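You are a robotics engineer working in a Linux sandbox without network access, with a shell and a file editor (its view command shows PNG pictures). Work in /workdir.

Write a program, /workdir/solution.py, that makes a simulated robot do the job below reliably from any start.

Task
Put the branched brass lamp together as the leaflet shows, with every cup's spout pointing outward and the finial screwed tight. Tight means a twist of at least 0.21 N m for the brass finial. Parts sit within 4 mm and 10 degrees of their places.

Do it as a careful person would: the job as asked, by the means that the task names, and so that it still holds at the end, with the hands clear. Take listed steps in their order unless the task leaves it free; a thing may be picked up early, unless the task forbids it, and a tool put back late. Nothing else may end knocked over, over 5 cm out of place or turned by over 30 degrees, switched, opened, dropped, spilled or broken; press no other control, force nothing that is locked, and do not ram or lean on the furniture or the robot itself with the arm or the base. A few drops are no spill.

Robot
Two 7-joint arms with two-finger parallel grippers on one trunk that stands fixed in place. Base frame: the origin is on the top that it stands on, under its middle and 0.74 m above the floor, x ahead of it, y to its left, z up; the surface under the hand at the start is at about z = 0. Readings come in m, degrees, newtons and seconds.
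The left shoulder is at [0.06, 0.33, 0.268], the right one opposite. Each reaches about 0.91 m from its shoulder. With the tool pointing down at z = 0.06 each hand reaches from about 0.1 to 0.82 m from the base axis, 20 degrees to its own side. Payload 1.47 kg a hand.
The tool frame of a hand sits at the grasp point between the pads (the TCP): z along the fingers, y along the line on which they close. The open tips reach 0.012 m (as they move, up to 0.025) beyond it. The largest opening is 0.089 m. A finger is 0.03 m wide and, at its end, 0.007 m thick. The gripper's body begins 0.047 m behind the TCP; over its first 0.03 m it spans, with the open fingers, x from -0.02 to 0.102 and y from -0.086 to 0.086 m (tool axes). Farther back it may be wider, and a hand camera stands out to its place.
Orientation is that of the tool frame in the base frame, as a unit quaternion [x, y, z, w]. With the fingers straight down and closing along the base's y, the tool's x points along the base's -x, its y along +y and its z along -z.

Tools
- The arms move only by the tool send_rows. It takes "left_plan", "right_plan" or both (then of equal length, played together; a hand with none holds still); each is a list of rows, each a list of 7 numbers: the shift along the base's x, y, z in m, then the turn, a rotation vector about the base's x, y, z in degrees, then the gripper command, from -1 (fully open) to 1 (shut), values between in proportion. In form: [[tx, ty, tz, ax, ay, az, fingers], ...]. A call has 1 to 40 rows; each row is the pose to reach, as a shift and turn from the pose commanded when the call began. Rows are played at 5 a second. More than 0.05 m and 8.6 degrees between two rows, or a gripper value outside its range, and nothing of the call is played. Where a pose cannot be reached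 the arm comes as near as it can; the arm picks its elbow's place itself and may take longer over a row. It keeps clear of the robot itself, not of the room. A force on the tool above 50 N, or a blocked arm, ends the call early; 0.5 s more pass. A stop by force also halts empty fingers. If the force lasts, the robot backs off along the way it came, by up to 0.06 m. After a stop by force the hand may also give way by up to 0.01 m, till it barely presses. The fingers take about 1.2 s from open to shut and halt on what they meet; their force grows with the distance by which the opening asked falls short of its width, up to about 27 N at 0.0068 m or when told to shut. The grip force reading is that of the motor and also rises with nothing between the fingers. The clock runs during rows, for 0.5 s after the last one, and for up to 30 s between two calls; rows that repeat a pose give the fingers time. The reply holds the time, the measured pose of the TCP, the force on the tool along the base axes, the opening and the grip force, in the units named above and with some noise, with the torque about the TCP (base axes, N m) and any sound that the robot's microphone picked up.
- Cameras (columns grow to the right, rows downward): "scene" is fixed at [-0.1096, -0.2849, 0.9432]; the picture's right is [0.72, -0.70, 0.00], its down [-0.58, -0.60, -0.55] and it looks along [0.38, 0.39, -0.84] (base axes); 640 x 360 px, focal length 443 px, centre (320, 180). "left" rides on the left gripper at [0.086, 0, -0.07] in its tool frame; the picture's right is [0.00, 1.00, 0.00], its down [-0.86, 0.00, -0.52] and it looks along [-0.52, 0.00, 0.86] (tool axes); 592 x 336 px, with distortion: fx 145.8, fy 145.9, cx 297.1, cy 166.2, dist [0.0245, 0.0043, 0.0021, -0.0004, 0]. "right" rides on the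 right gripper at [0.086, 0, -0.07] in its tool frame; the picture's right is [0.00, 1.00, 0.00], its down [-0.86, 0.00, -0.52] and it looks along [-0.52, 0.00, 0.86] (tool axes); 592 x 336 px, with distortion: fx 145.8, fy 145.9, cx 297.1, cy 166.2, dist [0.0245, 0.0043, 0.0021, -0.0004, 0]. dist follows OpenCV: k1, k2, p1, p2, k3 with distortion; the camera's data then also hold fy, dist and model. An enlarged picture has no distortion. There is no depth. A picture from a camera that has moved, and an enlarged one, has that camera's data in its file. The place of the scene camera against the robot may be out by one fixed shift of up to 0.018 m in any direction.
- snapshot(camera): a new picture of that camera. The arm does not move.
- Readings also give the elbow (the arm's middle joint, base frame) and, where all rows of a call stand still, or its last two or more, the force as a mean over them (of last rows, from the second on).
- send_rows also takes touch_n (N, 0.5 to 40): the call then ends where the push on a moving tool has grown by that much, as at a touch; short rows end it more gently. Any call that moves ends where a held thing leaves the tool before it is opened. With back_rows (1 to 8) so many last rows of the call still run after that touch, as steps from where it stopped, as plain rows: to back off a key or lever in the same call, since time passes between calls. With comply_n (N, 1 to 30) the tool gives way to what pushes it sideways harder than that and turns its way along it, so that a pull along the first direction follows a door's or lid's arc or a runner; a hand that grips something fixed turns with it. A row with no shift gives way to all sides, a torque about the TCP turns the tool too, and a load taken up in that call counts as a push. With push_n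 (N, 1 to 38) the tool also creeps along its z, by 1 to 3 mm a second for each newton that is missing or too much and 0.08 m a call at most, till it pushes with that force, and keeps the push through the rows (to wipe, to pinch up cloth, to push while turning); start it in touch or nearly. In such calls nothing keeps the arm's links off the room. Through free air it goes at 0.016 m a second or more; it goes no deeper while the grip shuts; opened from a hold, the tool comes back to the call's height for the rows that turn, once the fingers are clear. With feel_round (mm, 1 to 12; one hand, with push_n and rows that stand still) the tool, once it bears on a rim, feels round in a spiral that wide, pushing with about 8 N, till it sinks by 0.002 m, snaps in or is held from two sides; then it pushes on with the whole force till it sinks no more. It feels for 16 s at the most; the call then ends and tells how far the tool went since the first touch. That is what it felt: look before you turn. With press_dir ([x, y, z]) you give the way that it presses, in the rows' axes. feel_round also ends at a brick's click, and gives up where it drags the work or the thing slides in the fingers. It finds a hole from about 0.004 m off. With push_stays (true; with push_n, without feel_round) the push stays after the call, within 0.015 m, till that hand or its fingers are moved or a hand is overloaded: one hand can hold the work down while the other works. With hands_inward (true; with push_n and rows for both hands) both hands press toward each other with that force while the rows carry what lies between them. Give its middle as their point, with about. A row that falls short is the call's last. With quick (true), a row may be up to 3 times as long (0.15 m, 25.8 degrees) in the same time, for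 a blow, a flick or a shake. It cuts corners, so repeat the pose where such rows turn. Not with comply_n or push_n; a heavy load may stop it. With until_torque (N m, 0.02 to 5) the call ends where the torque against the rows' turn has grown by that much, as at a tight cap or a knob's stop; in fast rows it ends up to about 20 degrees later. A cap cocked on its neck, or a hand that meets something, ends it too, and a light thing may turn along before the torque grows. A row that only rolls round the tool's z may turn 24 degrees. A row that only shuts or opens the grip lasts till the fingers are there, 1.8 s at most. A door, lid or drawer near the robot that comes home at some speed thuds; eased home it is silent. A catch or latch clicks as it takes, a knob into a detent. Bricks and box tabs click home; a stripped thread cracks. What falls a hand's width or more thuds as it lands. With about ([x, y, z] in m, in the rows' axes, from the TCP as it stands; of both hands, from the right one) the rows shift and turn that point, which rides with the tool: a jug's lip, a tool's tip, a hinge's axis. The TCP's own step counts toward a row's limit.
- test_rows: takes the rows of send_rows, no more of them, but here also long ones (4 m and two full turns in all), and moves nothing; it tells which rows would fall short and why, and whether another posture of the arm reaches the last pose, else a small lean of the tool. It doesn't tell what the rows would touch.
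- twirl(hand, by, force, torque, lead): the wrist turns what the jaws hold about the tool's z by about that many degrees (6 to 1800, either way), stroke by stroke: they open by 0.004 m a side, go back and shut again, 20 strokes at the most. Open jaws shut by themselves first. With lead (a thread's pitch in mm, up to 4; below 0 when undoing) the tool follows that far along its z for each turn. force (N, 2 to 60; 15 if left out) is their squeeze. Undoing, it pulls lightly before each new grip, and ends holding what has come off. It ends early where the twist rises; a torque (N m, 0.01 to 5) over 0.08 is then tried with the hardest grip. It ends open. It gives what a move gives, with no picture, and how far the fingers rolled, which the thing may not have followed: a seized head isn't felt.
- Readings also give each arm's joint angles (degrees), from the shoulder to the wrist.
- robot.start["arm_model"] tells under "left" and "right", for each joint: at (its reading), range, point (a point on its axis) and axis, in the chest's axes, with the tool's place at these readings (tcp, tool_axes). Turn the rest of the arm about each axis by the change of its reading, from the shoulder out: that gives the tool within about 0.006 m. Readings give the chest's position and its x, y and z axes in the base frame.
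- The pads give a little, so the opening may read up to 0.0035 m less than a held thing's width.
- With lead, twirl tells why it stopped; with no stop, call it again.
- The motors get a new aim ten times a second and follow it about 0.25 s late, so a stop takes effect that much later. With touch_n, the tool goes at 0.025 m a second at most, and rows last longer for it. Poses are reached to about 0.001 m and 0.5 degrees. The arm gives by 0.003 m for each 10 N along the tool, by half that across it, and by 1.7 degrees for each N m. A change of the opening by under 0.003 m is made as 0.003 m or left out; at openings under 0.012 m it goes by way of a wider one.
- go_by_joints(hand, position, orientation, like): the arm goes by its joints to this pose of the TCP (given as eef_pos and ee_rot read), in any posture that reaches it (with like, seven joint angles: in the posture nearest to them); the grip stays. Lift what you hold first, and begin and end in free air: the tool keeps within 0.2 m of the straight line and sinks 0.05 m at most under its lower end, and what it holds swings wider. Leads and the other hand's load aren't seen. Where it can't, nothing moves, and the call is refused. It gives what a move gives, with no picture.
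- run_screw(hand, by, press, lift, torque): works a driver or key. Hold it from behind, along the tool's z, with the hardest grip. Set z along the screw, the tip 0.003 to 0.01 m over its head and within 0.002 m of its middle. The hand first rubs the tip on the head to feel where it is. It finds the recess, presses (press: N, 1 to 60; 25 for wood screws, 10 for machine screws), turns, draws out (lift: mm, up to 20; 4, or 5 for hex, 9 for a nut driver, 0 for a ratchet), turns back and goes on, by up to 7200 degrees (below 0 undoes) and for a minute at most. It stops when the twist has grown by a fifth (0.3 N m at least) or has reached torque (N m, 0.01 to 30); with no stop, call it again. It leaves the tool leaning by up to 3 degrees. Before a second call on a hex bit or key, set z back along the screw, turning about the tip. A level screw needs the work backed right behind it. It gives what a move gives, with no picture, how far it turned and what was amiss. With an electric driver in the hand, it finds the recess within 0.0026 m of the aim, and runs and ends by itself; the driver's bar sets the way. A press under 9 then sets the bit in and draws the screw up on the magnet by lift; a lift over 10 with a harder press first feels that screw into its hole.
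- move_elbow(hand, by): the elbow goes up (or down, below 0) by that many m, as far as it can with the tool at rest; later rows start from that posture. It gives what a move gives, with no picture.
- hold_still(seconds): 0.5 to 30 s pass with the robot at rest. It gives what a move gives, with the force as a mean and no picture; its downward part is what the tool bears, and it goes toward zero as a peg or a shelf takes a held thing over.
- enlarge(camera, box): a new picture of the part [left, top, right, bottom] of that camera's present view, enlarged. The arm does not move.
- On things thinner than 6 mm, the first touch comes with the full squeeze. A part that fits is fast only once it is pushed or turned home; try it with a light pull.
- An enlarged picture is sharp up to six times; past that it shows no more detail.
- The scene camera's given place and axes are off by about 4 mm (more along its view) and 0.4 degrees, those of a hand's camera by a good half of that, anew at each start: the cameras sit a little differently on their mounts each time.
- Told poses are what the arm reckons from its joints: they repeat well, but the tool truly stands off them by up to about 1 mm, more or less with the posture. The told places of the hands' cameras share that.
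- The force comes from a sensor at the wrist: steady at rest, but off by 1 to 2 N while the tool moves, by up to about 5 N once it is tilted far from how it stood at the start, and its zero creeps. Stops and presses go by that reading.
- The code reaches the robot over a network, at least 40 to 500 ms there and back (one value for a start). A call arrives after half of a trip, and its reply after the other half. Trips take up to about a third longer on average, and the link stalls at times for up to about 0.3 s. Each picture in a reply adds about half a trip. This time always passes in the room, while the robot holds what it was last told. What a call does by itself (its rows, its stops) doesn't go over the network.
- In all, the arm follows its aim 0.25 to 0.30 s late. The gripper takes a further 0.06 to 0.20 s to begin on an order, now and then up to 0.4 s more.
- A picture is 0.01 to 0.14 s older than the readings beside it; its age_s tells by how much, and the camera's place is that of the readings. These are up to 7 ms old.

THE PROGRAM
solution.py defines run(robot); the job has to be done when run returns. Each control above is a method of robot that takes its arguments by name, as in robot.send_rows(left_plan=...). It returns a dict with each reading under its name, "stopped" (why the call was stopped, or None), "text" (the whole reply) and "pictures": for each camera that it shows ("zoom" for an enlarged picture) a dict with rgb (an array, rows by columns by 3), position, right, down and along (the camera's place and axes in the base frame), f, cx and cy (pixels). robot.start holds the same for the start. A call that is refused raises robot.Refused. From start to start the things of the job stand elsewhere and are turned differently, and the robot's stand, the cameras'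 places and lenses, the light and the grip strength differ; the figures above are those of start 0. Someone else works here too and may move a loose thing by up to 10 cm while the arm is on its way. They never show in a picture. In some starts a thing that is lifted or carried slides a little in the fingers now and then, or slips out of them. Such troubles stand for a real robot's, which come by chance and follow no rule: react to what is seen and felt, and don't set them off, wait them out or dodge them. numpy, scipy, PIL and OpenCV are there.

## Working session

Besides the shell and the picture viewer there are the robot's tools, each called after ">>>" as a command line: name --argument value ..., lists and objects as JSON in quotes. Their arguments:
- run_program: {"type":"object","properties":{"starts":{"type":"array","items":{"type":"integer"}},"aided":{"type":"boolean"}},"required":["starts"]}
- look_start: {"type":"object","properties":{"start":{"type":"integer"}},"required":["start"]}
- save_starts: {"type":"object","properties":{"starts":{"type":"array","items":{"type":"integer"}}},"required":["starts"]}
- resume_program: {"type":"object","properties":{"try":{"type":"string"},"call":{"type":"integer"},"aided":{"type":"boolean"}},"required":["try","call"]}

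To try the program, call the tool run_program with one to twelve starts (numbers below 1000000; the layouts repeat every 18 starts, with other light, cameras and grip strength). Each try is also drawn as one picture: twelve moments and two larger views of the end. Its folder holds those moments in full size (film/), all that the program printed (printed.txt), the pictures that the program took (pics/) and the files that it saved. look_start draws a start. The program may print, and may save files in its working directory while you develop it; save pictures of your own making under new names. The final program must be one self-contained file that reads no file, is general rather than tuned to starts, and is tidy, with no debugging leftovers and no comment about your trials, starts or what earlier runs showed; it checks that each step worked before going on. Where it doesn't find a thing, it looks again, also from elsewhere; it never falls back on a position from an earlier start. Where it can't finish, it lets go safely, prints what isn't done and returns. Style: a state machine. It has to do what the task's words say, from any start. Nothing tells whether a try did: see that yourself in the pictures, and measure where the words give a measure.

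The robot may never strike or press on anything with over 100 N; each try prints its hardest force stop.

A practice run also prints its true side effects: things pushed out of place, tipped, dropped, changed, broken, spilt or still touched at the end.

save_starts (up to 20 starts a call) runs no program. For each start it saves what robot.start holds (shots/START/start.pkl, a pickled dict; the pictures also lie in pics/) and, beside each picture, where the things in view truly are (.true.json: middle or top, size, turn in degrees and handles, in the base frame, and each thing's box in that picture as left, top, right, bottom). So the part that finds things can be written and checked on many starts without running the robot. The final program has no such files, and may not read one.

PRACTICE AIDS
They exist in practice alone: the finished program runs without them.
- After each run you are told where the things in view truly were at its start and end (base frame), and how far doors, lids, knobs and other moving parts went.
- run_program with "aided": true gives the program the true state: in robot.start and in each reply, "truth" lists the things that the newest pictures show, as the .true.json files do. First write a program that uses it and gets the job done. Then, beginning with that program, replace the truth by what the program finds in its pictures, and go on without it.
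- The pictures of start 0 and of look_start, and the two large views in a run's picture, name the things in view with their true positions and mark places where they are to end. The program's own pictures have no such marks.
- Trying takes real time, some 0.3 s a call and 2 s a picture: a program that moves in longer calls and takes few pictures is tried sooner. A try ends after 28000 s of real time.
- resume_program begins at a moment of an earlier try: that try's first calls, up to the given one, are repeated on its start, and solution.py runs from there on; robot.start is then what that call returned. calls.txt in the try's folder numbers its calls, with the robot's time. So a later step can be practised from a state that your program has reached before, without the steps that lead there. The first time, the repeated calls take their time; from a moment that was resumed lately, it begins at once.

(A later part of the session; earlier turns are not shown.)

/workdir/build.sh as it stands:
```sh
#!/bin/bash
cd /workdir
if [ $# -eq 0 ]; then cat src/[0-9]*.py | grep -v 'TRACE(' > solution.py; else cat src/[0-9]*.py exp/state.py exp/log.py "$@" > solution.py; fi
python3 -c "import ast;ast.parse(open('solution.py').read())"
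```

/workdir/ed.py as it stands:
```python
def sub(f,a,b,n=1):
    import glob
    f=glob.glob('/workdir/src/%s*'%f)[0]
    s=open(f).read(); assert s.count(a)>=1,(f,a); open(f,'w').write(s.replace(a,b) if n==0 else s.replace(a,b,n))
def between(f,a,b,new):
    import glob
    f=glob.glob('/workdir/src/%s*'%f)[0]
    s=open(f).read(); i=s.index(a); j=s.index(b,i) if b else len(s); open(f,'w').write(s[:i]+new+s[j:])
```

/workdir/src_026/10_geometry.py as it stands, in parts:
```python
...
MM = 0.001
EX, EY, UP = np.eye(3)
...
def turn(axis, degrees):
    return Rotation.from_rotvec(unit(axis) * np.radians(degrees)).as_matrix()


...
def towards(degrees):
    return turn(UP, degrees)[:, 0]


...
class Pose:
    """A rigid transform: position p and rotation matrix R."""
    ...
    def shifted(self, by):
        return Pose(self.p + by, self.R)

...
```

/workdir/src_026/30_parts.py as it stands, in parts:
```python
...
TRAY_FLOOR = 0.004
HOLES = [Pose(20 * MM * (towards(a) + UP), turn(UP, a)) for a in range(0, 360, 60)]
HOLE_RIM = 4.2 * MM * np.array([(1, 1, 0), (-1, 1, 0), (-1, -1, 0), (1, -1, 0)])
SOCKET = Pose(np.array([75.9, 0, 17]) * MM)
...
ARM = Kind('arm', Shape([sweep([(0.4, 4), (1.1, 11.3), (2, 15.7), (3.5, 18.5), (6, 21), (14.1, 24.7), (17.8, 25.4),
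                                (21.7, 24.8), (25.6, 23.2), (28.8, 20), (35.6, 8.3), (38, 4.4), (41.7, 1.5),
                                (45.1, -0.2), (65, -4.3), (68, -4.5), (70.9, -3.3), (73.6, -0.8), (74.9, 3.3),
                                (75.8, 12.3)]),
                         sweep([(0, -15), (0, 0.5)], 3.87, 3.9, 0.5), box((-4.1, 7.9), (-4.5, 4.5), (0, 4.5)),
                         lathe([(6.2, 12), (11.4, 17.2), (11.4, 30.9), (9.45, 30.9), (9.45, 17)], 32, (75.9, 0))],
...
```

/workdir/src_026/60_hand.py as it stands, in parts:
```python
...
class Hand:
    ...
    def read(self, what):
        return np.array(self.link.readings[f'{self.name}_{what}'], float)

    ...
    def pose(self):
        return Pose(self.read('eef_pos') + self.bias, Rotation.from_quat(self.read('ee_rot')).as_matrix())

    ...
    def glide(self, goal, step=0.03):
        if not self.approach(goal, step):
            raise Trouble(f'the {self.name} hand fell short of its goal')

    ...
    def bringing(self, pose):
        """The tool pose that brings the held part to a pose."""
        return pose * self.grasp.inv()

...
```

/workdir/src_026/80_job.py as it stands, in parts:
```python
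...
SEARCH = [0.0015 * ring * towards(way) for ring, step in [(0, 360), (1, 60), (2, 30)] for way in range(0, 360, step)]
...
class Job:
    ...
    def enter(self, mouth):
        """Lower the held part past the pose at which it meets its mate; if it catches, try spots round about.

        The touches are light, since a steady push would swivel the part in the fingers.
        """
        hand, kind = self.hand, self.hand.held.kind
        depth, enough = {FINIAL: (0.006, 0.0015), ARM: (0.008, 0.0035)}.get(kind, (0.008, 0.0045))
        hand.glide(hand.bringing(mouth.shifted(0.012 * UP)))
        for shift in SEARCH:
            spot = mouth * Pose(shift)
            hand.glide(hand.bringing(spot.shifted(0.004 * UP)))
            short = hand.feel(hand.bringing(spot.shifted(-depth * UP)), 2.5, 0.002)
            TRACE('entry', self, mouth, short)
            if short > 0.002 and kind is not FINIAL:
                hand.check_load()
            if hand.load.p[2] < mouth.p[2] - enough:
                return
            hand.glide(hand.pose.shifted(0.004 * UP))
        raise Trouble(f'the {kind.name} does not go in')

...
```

```bash
cd /workdir; cat t20.py; cat t27.py; grep -E '^ *[0-9]+\.[0-9] #' runs/026_start64/log.txt | grep -E 'STATE|entry|seated|PRINT' | sed -n 20,110p | cut -c1-170
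```

```text
import glob,re,collections,sys,numpy as np
for f in sorted(glob.glob('runs/02[56]*/log.txt')):
    kind=None; out=[]
    for l in open(f):
        m=re.search(r'STATE (plug|thread) (\w+) ([a-z ]+) \d+ cpu.*lean (\S+) az (\S+)',l)
        if m: kind=m.group(3); cur=[]; out.append((kind,m.group(2),float(m.group(4)),float(m.group(5)),cur))
        m=re.search(r' entry off \[([^\]]*)\].* short (\S+)',l)
        if m: cur.append([float(x) for x in m.group(1).split()])
    for kind,h,lean,az,cur in out:
        if len(cur)>1 and kind!='arm' or kind=='ring':
            a=np.radians(az); x,y=cur[-1][:2]
            print(f[5:16],kind,h,'lean',lean,'n',len(cur),'in hand frame %.1f %.1f'%(x*np.cos(a)+y*np.sin(a),-x*np.sin(a)+y*np.cos(a)))
exec(open('dev.py').read())
def state_before(run,s,n):
    V=views(run,s); st=pickle.load(open(rundir(run,s)+'/states.pkl','rb')); return V,st
import re
def case(run,s,call,ns,kind=CUP):
    V=views(run,s); st=pickle.load(open(rundir(run,s)+'/states.pkl','rb'))
    k=max(i for i,(c,d) in enumerate(st) if c<=call); job,_=offline(run,s,k); T=job.table
    ims=[]
    for t in T.loose(kind):
        vs=showing([V[n] for n in ns],t) if len(ns)>1 else [V[ns[0]]]
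        old=t.pose; t0=time.time(); ok=T.refit(vs,t); dt=time.time()-t0; r=T.measure(vs,t,spread(.0003,.3))
        print(run,s,ns,ok,'found %.2f n %d'%(r.found,r.count),mm(t.middle),'tilt %.0f'%t.pose.tilt,'moved',mm(t.middle-old(kind.shape.middle)),round(old.degrees_to(t.pose)),'%.1fs'%dt)
        v=vs[0]; c=v.project(t.middle)[0].astype(int); up=2 if len(ns)>1 else 1
        im=cv2.copyMakeBorder(draw(v,[t.body],up=up),300,300,300,300,0); ims.append(im[up*c[1]+170:up*c[1]+430,up*c[0]+170:up*c[0]+430])
    return ims
def held(run,s,n,true=None):
    V=views(run,s); v=V[n]; job,_=offline(run,s,1); h=job.hand; k=KINDS[v.info['held'][0]]
    h.held=Thing(k,Pose()); h.grasp=Pose(*v.info['held'][1]); h.hold=min(k.holds,key=lambda o:abs(o.width-v.info['width'])); old=h.grasp
    global TRACE
    R=[]; TRACE=lambda w,*a: R.append(a[2]) if w=='regard' else 0
    t0=time.time()
    try: h.regard(v)
    except Trouble as e: print(e)
    TRACE=lambda *a:0
    print(run,s,n,'found %.2f n %d'%(R[0].found,R[0].count),mm(h.grasp(h.hold.point)),'turn',np.round(Rotation.from_matrix(old.R.T@h.grasp.R).as_rotvec(degrees=True)),'%.1fs'%(time.time()-t0))
    v.load=[]; return [cv2.resize(draw(v,[(k.shape,R[0].pose)]),(260,260),interpolation=cv2.INTER_AREA)]
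if __name__=='__main__':
    ims=case('017',3,1074,[148])+case('017',3,1100,[152])+case('017',3,1317,[176])+case('017',3,1074,list(range(140,148)))
    n=len(views('017',8)); ims+=case('017',8,1021,list(range(n-8,n)))
    ims+=held('017',3,149)+held('017',3,153)+held('017',3,177)+held('017',4,74)
    while len(ims)%5: ims.append(ims[0]*0)
    cv2.imwrite('m0.png',np.vstack([np.hstack(ims[i:i+5]) for i in range(0,len(ims),5)]))
 256.1 #185 STATE let_go left hub 2 cpu 0.2 
 259.5 #189 STATE choose left hub 3 cpu 0.1 
 259.5 #189 STATE pick left slim stem 3 cpu 3.4 price 1.5 lean 40 az 0 q [-18.  28.  -1. 112. -12.  79. -13.] at [381.9 496.9  34. ] tilt 0 hold 0
 281.0 #199 STATE carry left slim stem 3 cpu 0.5 
 286.2 #201 STATE thread left slim stem 3 cpu 0.2 price 0.6 lean 39 az -15 q [ 34.  -0.  -1. 130.  12.  88.  15.]
 296.9 #210    entry off [ 0.2  0.2 -7.9] [ 0.1 -0.1 -0.3] short 0.1 F [ 0.   0.  -2.2] M [-0.01 -0.02 -0.01]
 305.8 #213    seated off [0.1 0.3 0.1] [ 0.1 -0.1 -0.3] short 0.0 F [ 0.   0.2 -2.2] M [-0.03 -0.01  0.  ]
 305.8 #213 STATE let_go left slim stem 3 cpu 0.2 
 309.6 #216 STATE choose left slim stem 4 cpu 0.1 
 309.6 #216 STATE pick right arm 4 cpu 1.0 price 0.4 lean -0 az 179 q [  53.   32.   -1.  103.   -5.   51. -124.] at [407.1  53.4  21.3] tilt 7 hold 0
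 344.3 #232 STATE carry right arm 4 cpu 0.4 
 350.4 #234 STATE plug right arm 4 cpu 0.1 price 0.1 lean 0 az 105 q [ 61.  22.  -0. 101.  -0.  57. -44.]
 363.9 #247    entry off [-0.  -0.2 -6.9] [-0.2  0.1  0.2] short 0.9 F [ 0.2 -0.3 -1.1] M [ 0.06 -0.02 -0.01]
 368.6 #250    seated off [-0.   0.   2.2] [-0.3  0.7  0.2] short 0.0 F [ 0.  -0.1  0.2] M [-0.03  0.04 -0.02]
 368.6 #251 STATE let_go right arm 4 cpu 0.5 
 372.7 #254 STATE choose right arm 5 cpu 0.1 
 372.7 #254 STATE pick left arm 5 cpu 0.2 price 1.1 lean 20 az 3 q [-35.  -6.   0. 153. -12.  52. -22.] at [258.6 470.8  33.1] tilt 1 hold 0
 400.0 #268 STATE carry left arm 5 cpu 0.4 
 407.5 #271 STATE plug left arm 5 cpu 0.2 price 0.4 lean 20 az -135 q [ 55. -11.   1. 144. -24.  54. -64.]
 421.6 #286    entry off [ 0.1 -0.3 -8.2] [-0.1 -0.1  0.1] short -0.1 F [-0.5  0.1 -1. ] M [-0.08  0.02  0.03]
 425.1 #288    seated off [ 0.2 -0.9  0.5] [0.2 0.2 0.2] short 0.0 F [ 0.   0.4 -0.3] M [0.   0.04 0.01]
 425.1 #289 STATE let_go left arm 5 cpu 0.6 
 429.2 #292 STATE choose left arm 6 cpu 0.1 
 429.2 #292 STATE pick right arm 6 cpu 0.3 price 1.2 lean 21 az 4 q [ 18. -13.  -0. 160.   6.  54.   9.] at [ 258.7 -214.4   34.3] tilt 1 hold 0
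 460.0 #306 STATE carry right arm 6 cpu 0.4 
 465.3 #308 STATE plug right arm 6 cpu 0.2 price 0.3 lean 20 az -15 q [ 57.  -0.   0. 132.  23.  58.  58.]
 484.7 #327    entry off [ 0.4 -0.4 -5.7] [ 0.1  0.  -0.1] short 2.2 F [ 0.  -1.6 -0.6] M [ 0.01 -0.07 -0.1 ]
 489.8 #331    seated off [ 0.2 -0.   0.6] [ 0.5 -0.2  0.2] short 0.0 F [-0.8 -0.5  0. ] M [ 0.05 -0.08 -0.02]
 489.8 #332 STATE let_go right arm 6 cpu 0.6 
 494.9 #335 STATE choose right arm 7 cpu 0.1 
 494.9 #335 STATE pick right arm 7 cpu 0.6 price 1.2 lean 10 az -1 q [ 14.  15.   2. 130.  14.  43.   7.] at [ 462.9 -145.3   19.6] tilt 7 hold 0
 509.9 #344 STATE carry right arm 7 cpu 0.3 
 517.0 #346 STATE plug right arm 7 cpu 0.2 price 0.9 lean 10 az -76 q [ 76.  -2.   0. 136.   9.  38. 146.]
 534.0 #361    entry off [-0.1 -0.  -9.1] [ 0.1 -0.1 -0.1] short -1.2 F [-0.4 -0.7 -0.6] M [-0.03 -0.01 -0.05]
 537.2 #363    seated off [ 0.  -0.3  1.5] [ 0.1 -0.1 -0.1] short 0.0 F [-0.2 -0.3 -0.7] M [ 0.01  0.01 -0.02]
 537.2 #364 STATE let_go right arm 7 cpu 0.6 
 541.5 #367 STATE choose right arm 8 cpu 0.1 
 541.5 #367 STATE pick left arm 8 cpu 1.8 price 1.6 lean 11 az -101 q [ -21.   14.   -3.  133.  -26.   44. -103.] at [373.1 547.8  25. ] tilt 16 hold 0
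 571.2 #381 STATE carry left arm 8 cpu 0.3 
 579.3 #384 STATE plug left arm 8 cpu 0.2 price 0.8 lean 10 az -17 q [ 24. -36.  -0. 160.   1.  67.   6.]
 592.7 #398    entry off [ 0.1 -0.3  0. ] [-0.  -0.2 -0. ] short 8.1 F [ 0.3  1.3 -0.6] M [-0.1  -0.03  0.02]
 598.9 #403    entry off [ 1.2  0.9 -1.4] [-0.2 -0.3 -0. ] short 6.4 F [-0.2 -0.8 -1.4] M [-0.12  0.01  0.01]
 605.2 #408    entry off [-1.3 -0.   0.7] [-0.3 -0.2  0.1] short 8.5 F [-0.1  0.6 -1.3] M [-0.06  0.    0.  ]
 611.4 #413    entry off [-0.2 -0.4  0.2] [-0.3 -0.3 -0. ] short 7.9 F [ 0.8  0.9 -0.4] M [-0.14 -0.01  0.08]
 617.6 #418    entry off [-0.1 -0.4 -0.4] [ 0.2 -0.2  0.2] short 7.9 F [ 0.   1.4 -0.9] M [-0.04 -0.01  0.01]
 623.7 #423    entry off [ 1.3 -0.9  0.4] [ 0.  -0.   0.2] short 8.4 F [-0.1  1.5 -0.7] M [-0.11  0.01  0.  ]
 631.8 #429    entry off [ 1.7  0.3 -7.4] [ 0.1 -0.2  0.2] short 0.8 F [-0.6  1.  -1. ] M [-0.09  0.02 -0.03]
 636.1 #432    seated off [1.8 0.3 1.3] [-0.1 -0.1  0.2] short 0.0 F [-0.3  0.7 -0.1] M [-0.15  0.05 -0.01]
 636.1 #433 STATE let_go left arm 8 cpu 0.8 
 640.0 #436 STATE choose left arm 9 cpu 0.1 
 640.0 #436 STATE pick left arm 9 cpu 2.7 price 2.5 lean 38 az 62 q [-75.   6.  -0. 149.  -2.  64. -10.] at [143.8 521.4  11.3] tilt 71 hold 0
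 661.5 #449 STATE carry left arm 9 cpu 0.4 
 661.5 #449 STATE set_down left arm 9 cpu 0.0 
 679.5 #463 STATE choose left arm 9 cpu 2.0 
 679.5 #463 STATE pick left arm 9 cpu 0.8 price 3.7 lean -50 az 84 q [ -2.  24.  -6. 130. -71.  52. 140.] at [506.4 552.5   8.7] tilt 90 hold 0
 697.2 #473 STATE carry left arm 9 cpu 0.2 
 697.2 #473 STATE set_down left arm 9 cpu 0.0 
 718.8 #489 STATE choose left arm 9 cpu 0.5 
 718.8 #489 STATE pick left arm 9 cpu 3.3 price 2.8 lean 18 az 42 q [-23.  22.   2. 120.  16.  54.  12.] at [518.  422.1  18.6] tilt 7 hold 0
 736.1 #498 STATE carry left arm 9 cpu 0.2 
 743.0 #501 STATE plug left arm 9 cpu 0.1 price 2.1 lean 18 az 29 q [ 28. -55.  -3. 171.  13.  75.  51.]
 758.6 #519    entry off [-0.   0.3 -1.5] [-0.3  0.2  0.2] short 6.5 F [-0.1  1.  -1. ] M [-0.05  0.02  0.03]
 768.2 #528    entry off [-0.2  0.4 -3.3] [-0.  -0.1  0. ] short 4.7 F [ 1.6 -1.  -0.8] M [-0.1   0.01  0.01]
 777.5 #537    entry off [-1.3 -0.3 -1.5] [ 0.   0.1 -0.3] short 6.6 F [-0.4  0.5 -1.5] M [-0.06  0.02  0.01]
 785.2 #545    entry off [-0.5 -1.2  0. ] [ 0.   0.1 -0.2] short 8.1 F [-0.6  1.1 -1.1] M [-0.07  0.    0.02]
 792.9 #553    entry off [ 0.9 -0.7  0.7] [-0.1  0.   0.1] short 8.7 F [ 0.1  0.6 -1.5] M [-0.08  0.06  0.01]
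 800.6 #561    entry off [ 1.3  0.9 -0.6] [-0.1  0.2  0. ] short 7.4 F [-0.6  1.3 -1. ] M [-0.11  0.03  0.03]
 808.8 #568    entry off [ 0.9  1.3 -1.1] [-0.1 -0.1  0.1] short 6.8 F [ 0.5 -0.1 -1.8] M [-0.1   0.08 -0.01]
 815.7 #574    entry off [-2.3  2.3  0.6] [-0.   0.1  0.3] short 8.7 F [-0.3  0.5 -1.8] M [-0.09  0.03  0.02]
 823.7 #581    entry off [-2.1  0.4  0.7] [-0.2  0.  -0.3] short 8.6 F [ 0.7  1.  -1.4] M [-0.11  0.06  0.06]
 830.5 #587    entry off [-2.3 -0.8  0.6] [0.  0.1 0.1] short 8.7 F [ 0.1  1.2 -0.6] M [-0.17  0.05  0.04]
 837.1 #593    entry off [-2.2 -2.7  0.8] [0.1 0.1 0. ] short 9.0 F [ 0.   0.9 -1.5] M [-0.13  0.05  0.05]
 843.8 #599    entry off [-0.7 -3.   1. ] [-0.1 -0.1 -0. ] short 8.8 F [ 0.1  0.8 -1.6] M [-0.12  0.07  0.03]
 850.3 #605    entry off [ 1.4 -3.3  1.2] [-0.   0.2  0.1] short 9.3 F [ 0.   1.1 -0.2] M [-0.21  0.03  0.04]
 857.0 #611    entry off [ 2.6 -2.6  0.8] [-0.2 -0.4  0. ] short 8.2 F [-0.2  0.9 -0.1] M [-0.21  0.    0.03]
 863.0 #616    entry off [ 3.2 -1.3  1.3] [-0.2  0.  -0.2] short 9.2 F [0.3 0.8 0. ] M [-0.23  0.04  0.02]
 869.2 #621    entry off [4.1 0.3 1. ] [-0.1 -0.4 -0.1] short 8.6 F [ 0.2  0.9 -1.5] M [-0.17  0.08  0.04]
 875.2 #626    entry off [2.1 1.7 0.8] [ 0.1 -0.2 -0.3] short 8.8 F [ 0.   1.1 -0.7] M [-0.17  0.02  0.05]
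 881.5 #631    entry off [1.2 3.3 0.9] [-0.3 -0.2  0.2] short 8.4 F [-0.1  0.9 -1.6] M [-0.16  0.06  0.04]
 887.7 #636    entry off [-0.5  3.1  1.5] [-0.1 -0.1 -0. ] short 9.3 F [ 0.1  0.9 -0.9] M [-0.13  0.07  0.03]
 889.5 #638 PRINT plug: the arm does not go in
 889.5 #638 STATE recover left arm 9 cpu 2.1 
 894.8 #646 STATE carry left arm 9 cpu 0.2 
 894.8 #646 STATE set_down left arm 9 cpu 0.0 
 920.9 #662 STATE choose left arm 9 cpu 0.6 
 920.9 #662 STATE pick left arm 9 cpu 4.5 price 4.1 lean 18 az -103 q [-12.  11.  -8. 144. -44.  14. -82.] at [517.  462.   17.9] tilt 7 hold 0
 939.9 #671 STATE carry left arm 9 cpu 0.2 
 947.2 #674 STATE plug left arm 9 cpu 0.1 price 2.1 lean 19 az -121 q [ 65. -55.   3. 171. -13.  75. -50.]
 963.0 #692    entry off [-0.1 -0.2 -1.3] [-0.1 -0.3 -0.2] short 6.4 F [ 0.   0.8 -1. ] M [-0.06  0.07 -0.01]
 972.8 #701    entry off [-1.2  0.4 -7.4] [-0.3 -0.1 -0.1] short 0.3 F [ 1.6  0.9 -1.1] M [-0.19  0.    0.01]
 977.4 #704    seated off [-0.8  0.1  0.4] [-0.5 -0.2 -0.1] short 0.0 F [ 0.   1.1 -0.5] M [-0.11  0.03 -0.02]
```

```bash
cd /workdir; cat > /tmp/e.py <<'EOF'
exec(open('ed.py').read())
sub('30', """HOLES = [Pose(20 * MM * (towards(a) + UP), turn(UP, a)) for a in range(0, 360, 60)]
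HOLE_RIM = 4.2 * MM * np.array([(1, 1, 0), (-1, 1, 0), (-1, -1, 0), (1, -1, 0)])""",
"""HOLES = [Pose((20.5 * towards(a) + 20 * UP) * MM, turn(UP, a)) for a in range(0, 360, 60)]
HOLE_RIM = MM * np.array([(3.7, 4.2, 0), (-4.7, 4.2, 0), (-4.7, -4.2, 0), (3.7, -4.2, 0)])""")
sub('80', """        hand.glide(hand.bringing(mouth.shifted(0.012 * UP)))
        for shift in SEARCH:
            spot = mouth * Pose(shift)
""", """        hand.glide(hand.bringing(mouth.shifted(0.012 * UP)))
        outward = turn(UP, mouth.yaw if kind is ARM else hand.pose.yaw + 180)
        for shift in SEARCH:
            spot = mouth.shifted(outward @ shift)
""")
EOF
python3 /tmp/e.py; diff -r src src_026; grep -n 'HOLES\|HOLE_RIM' src/*.py; ./build.sh exp/e0.py
```

```text
diff -r src/30_parts.py src_026/30_parts.py
100,101c100,101
< HOLES = [Pose((20.5 * towards(a) + 20 * UP) * MM, turn(UP, a)) for a in range(0, 360, 60)]
< HOLE_RIM = MM * np.array([(3.7, 4.2, 0), (-4.7, 4.2, 0), (-4.7, -4.2, 0), (3.7, -4.2, 0)])
---
> HOLES = [Pose(20 * MM * (towards(a) + UP), turn(UP, a)) for a in range(0, 360, 60)]
> HOLE_RIM = 4.2 * MM * np.array([(1, 1, 0), (-1, 1, 0), (-1, -1, 0), (1, -1, 0)])
diff -r src/80_job.py src_026/80_job.py
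287d286
<         outward = turn(UP, mouth.yaw if kind is ARM else hand.pose.yaw + 180)
289c288
<             spot = mouth.shifted(outward @ shift)
---
>             spot = mouth * Pose(shift)
src/30_parts.py:100:HOLES = [Pose((20.5 * towards(a) + 20 * UP) * MM, turn(UP, a)) for a in range(0, 360, 60)]
src/30_parts.py:101:HOLE_RIM = MM * np.array([(3.7, 4.2, 0), (-4.7, 4.2, 0), (-4.7, -4.2, 0), (3.7, -4.2, 0)])
src/30_parts.py:110:HUB = Kind('hub', Shape([bored([(26, 0), (29, 3), (29, 19.4), (28.4, 20)], 48)], [h(HOLE_RIM) / MM for h in HOLES]),
src/70_table.py:44:            return [hub.pose * hole for hub in self.fitted(HUB) for hole in HOLES]
```

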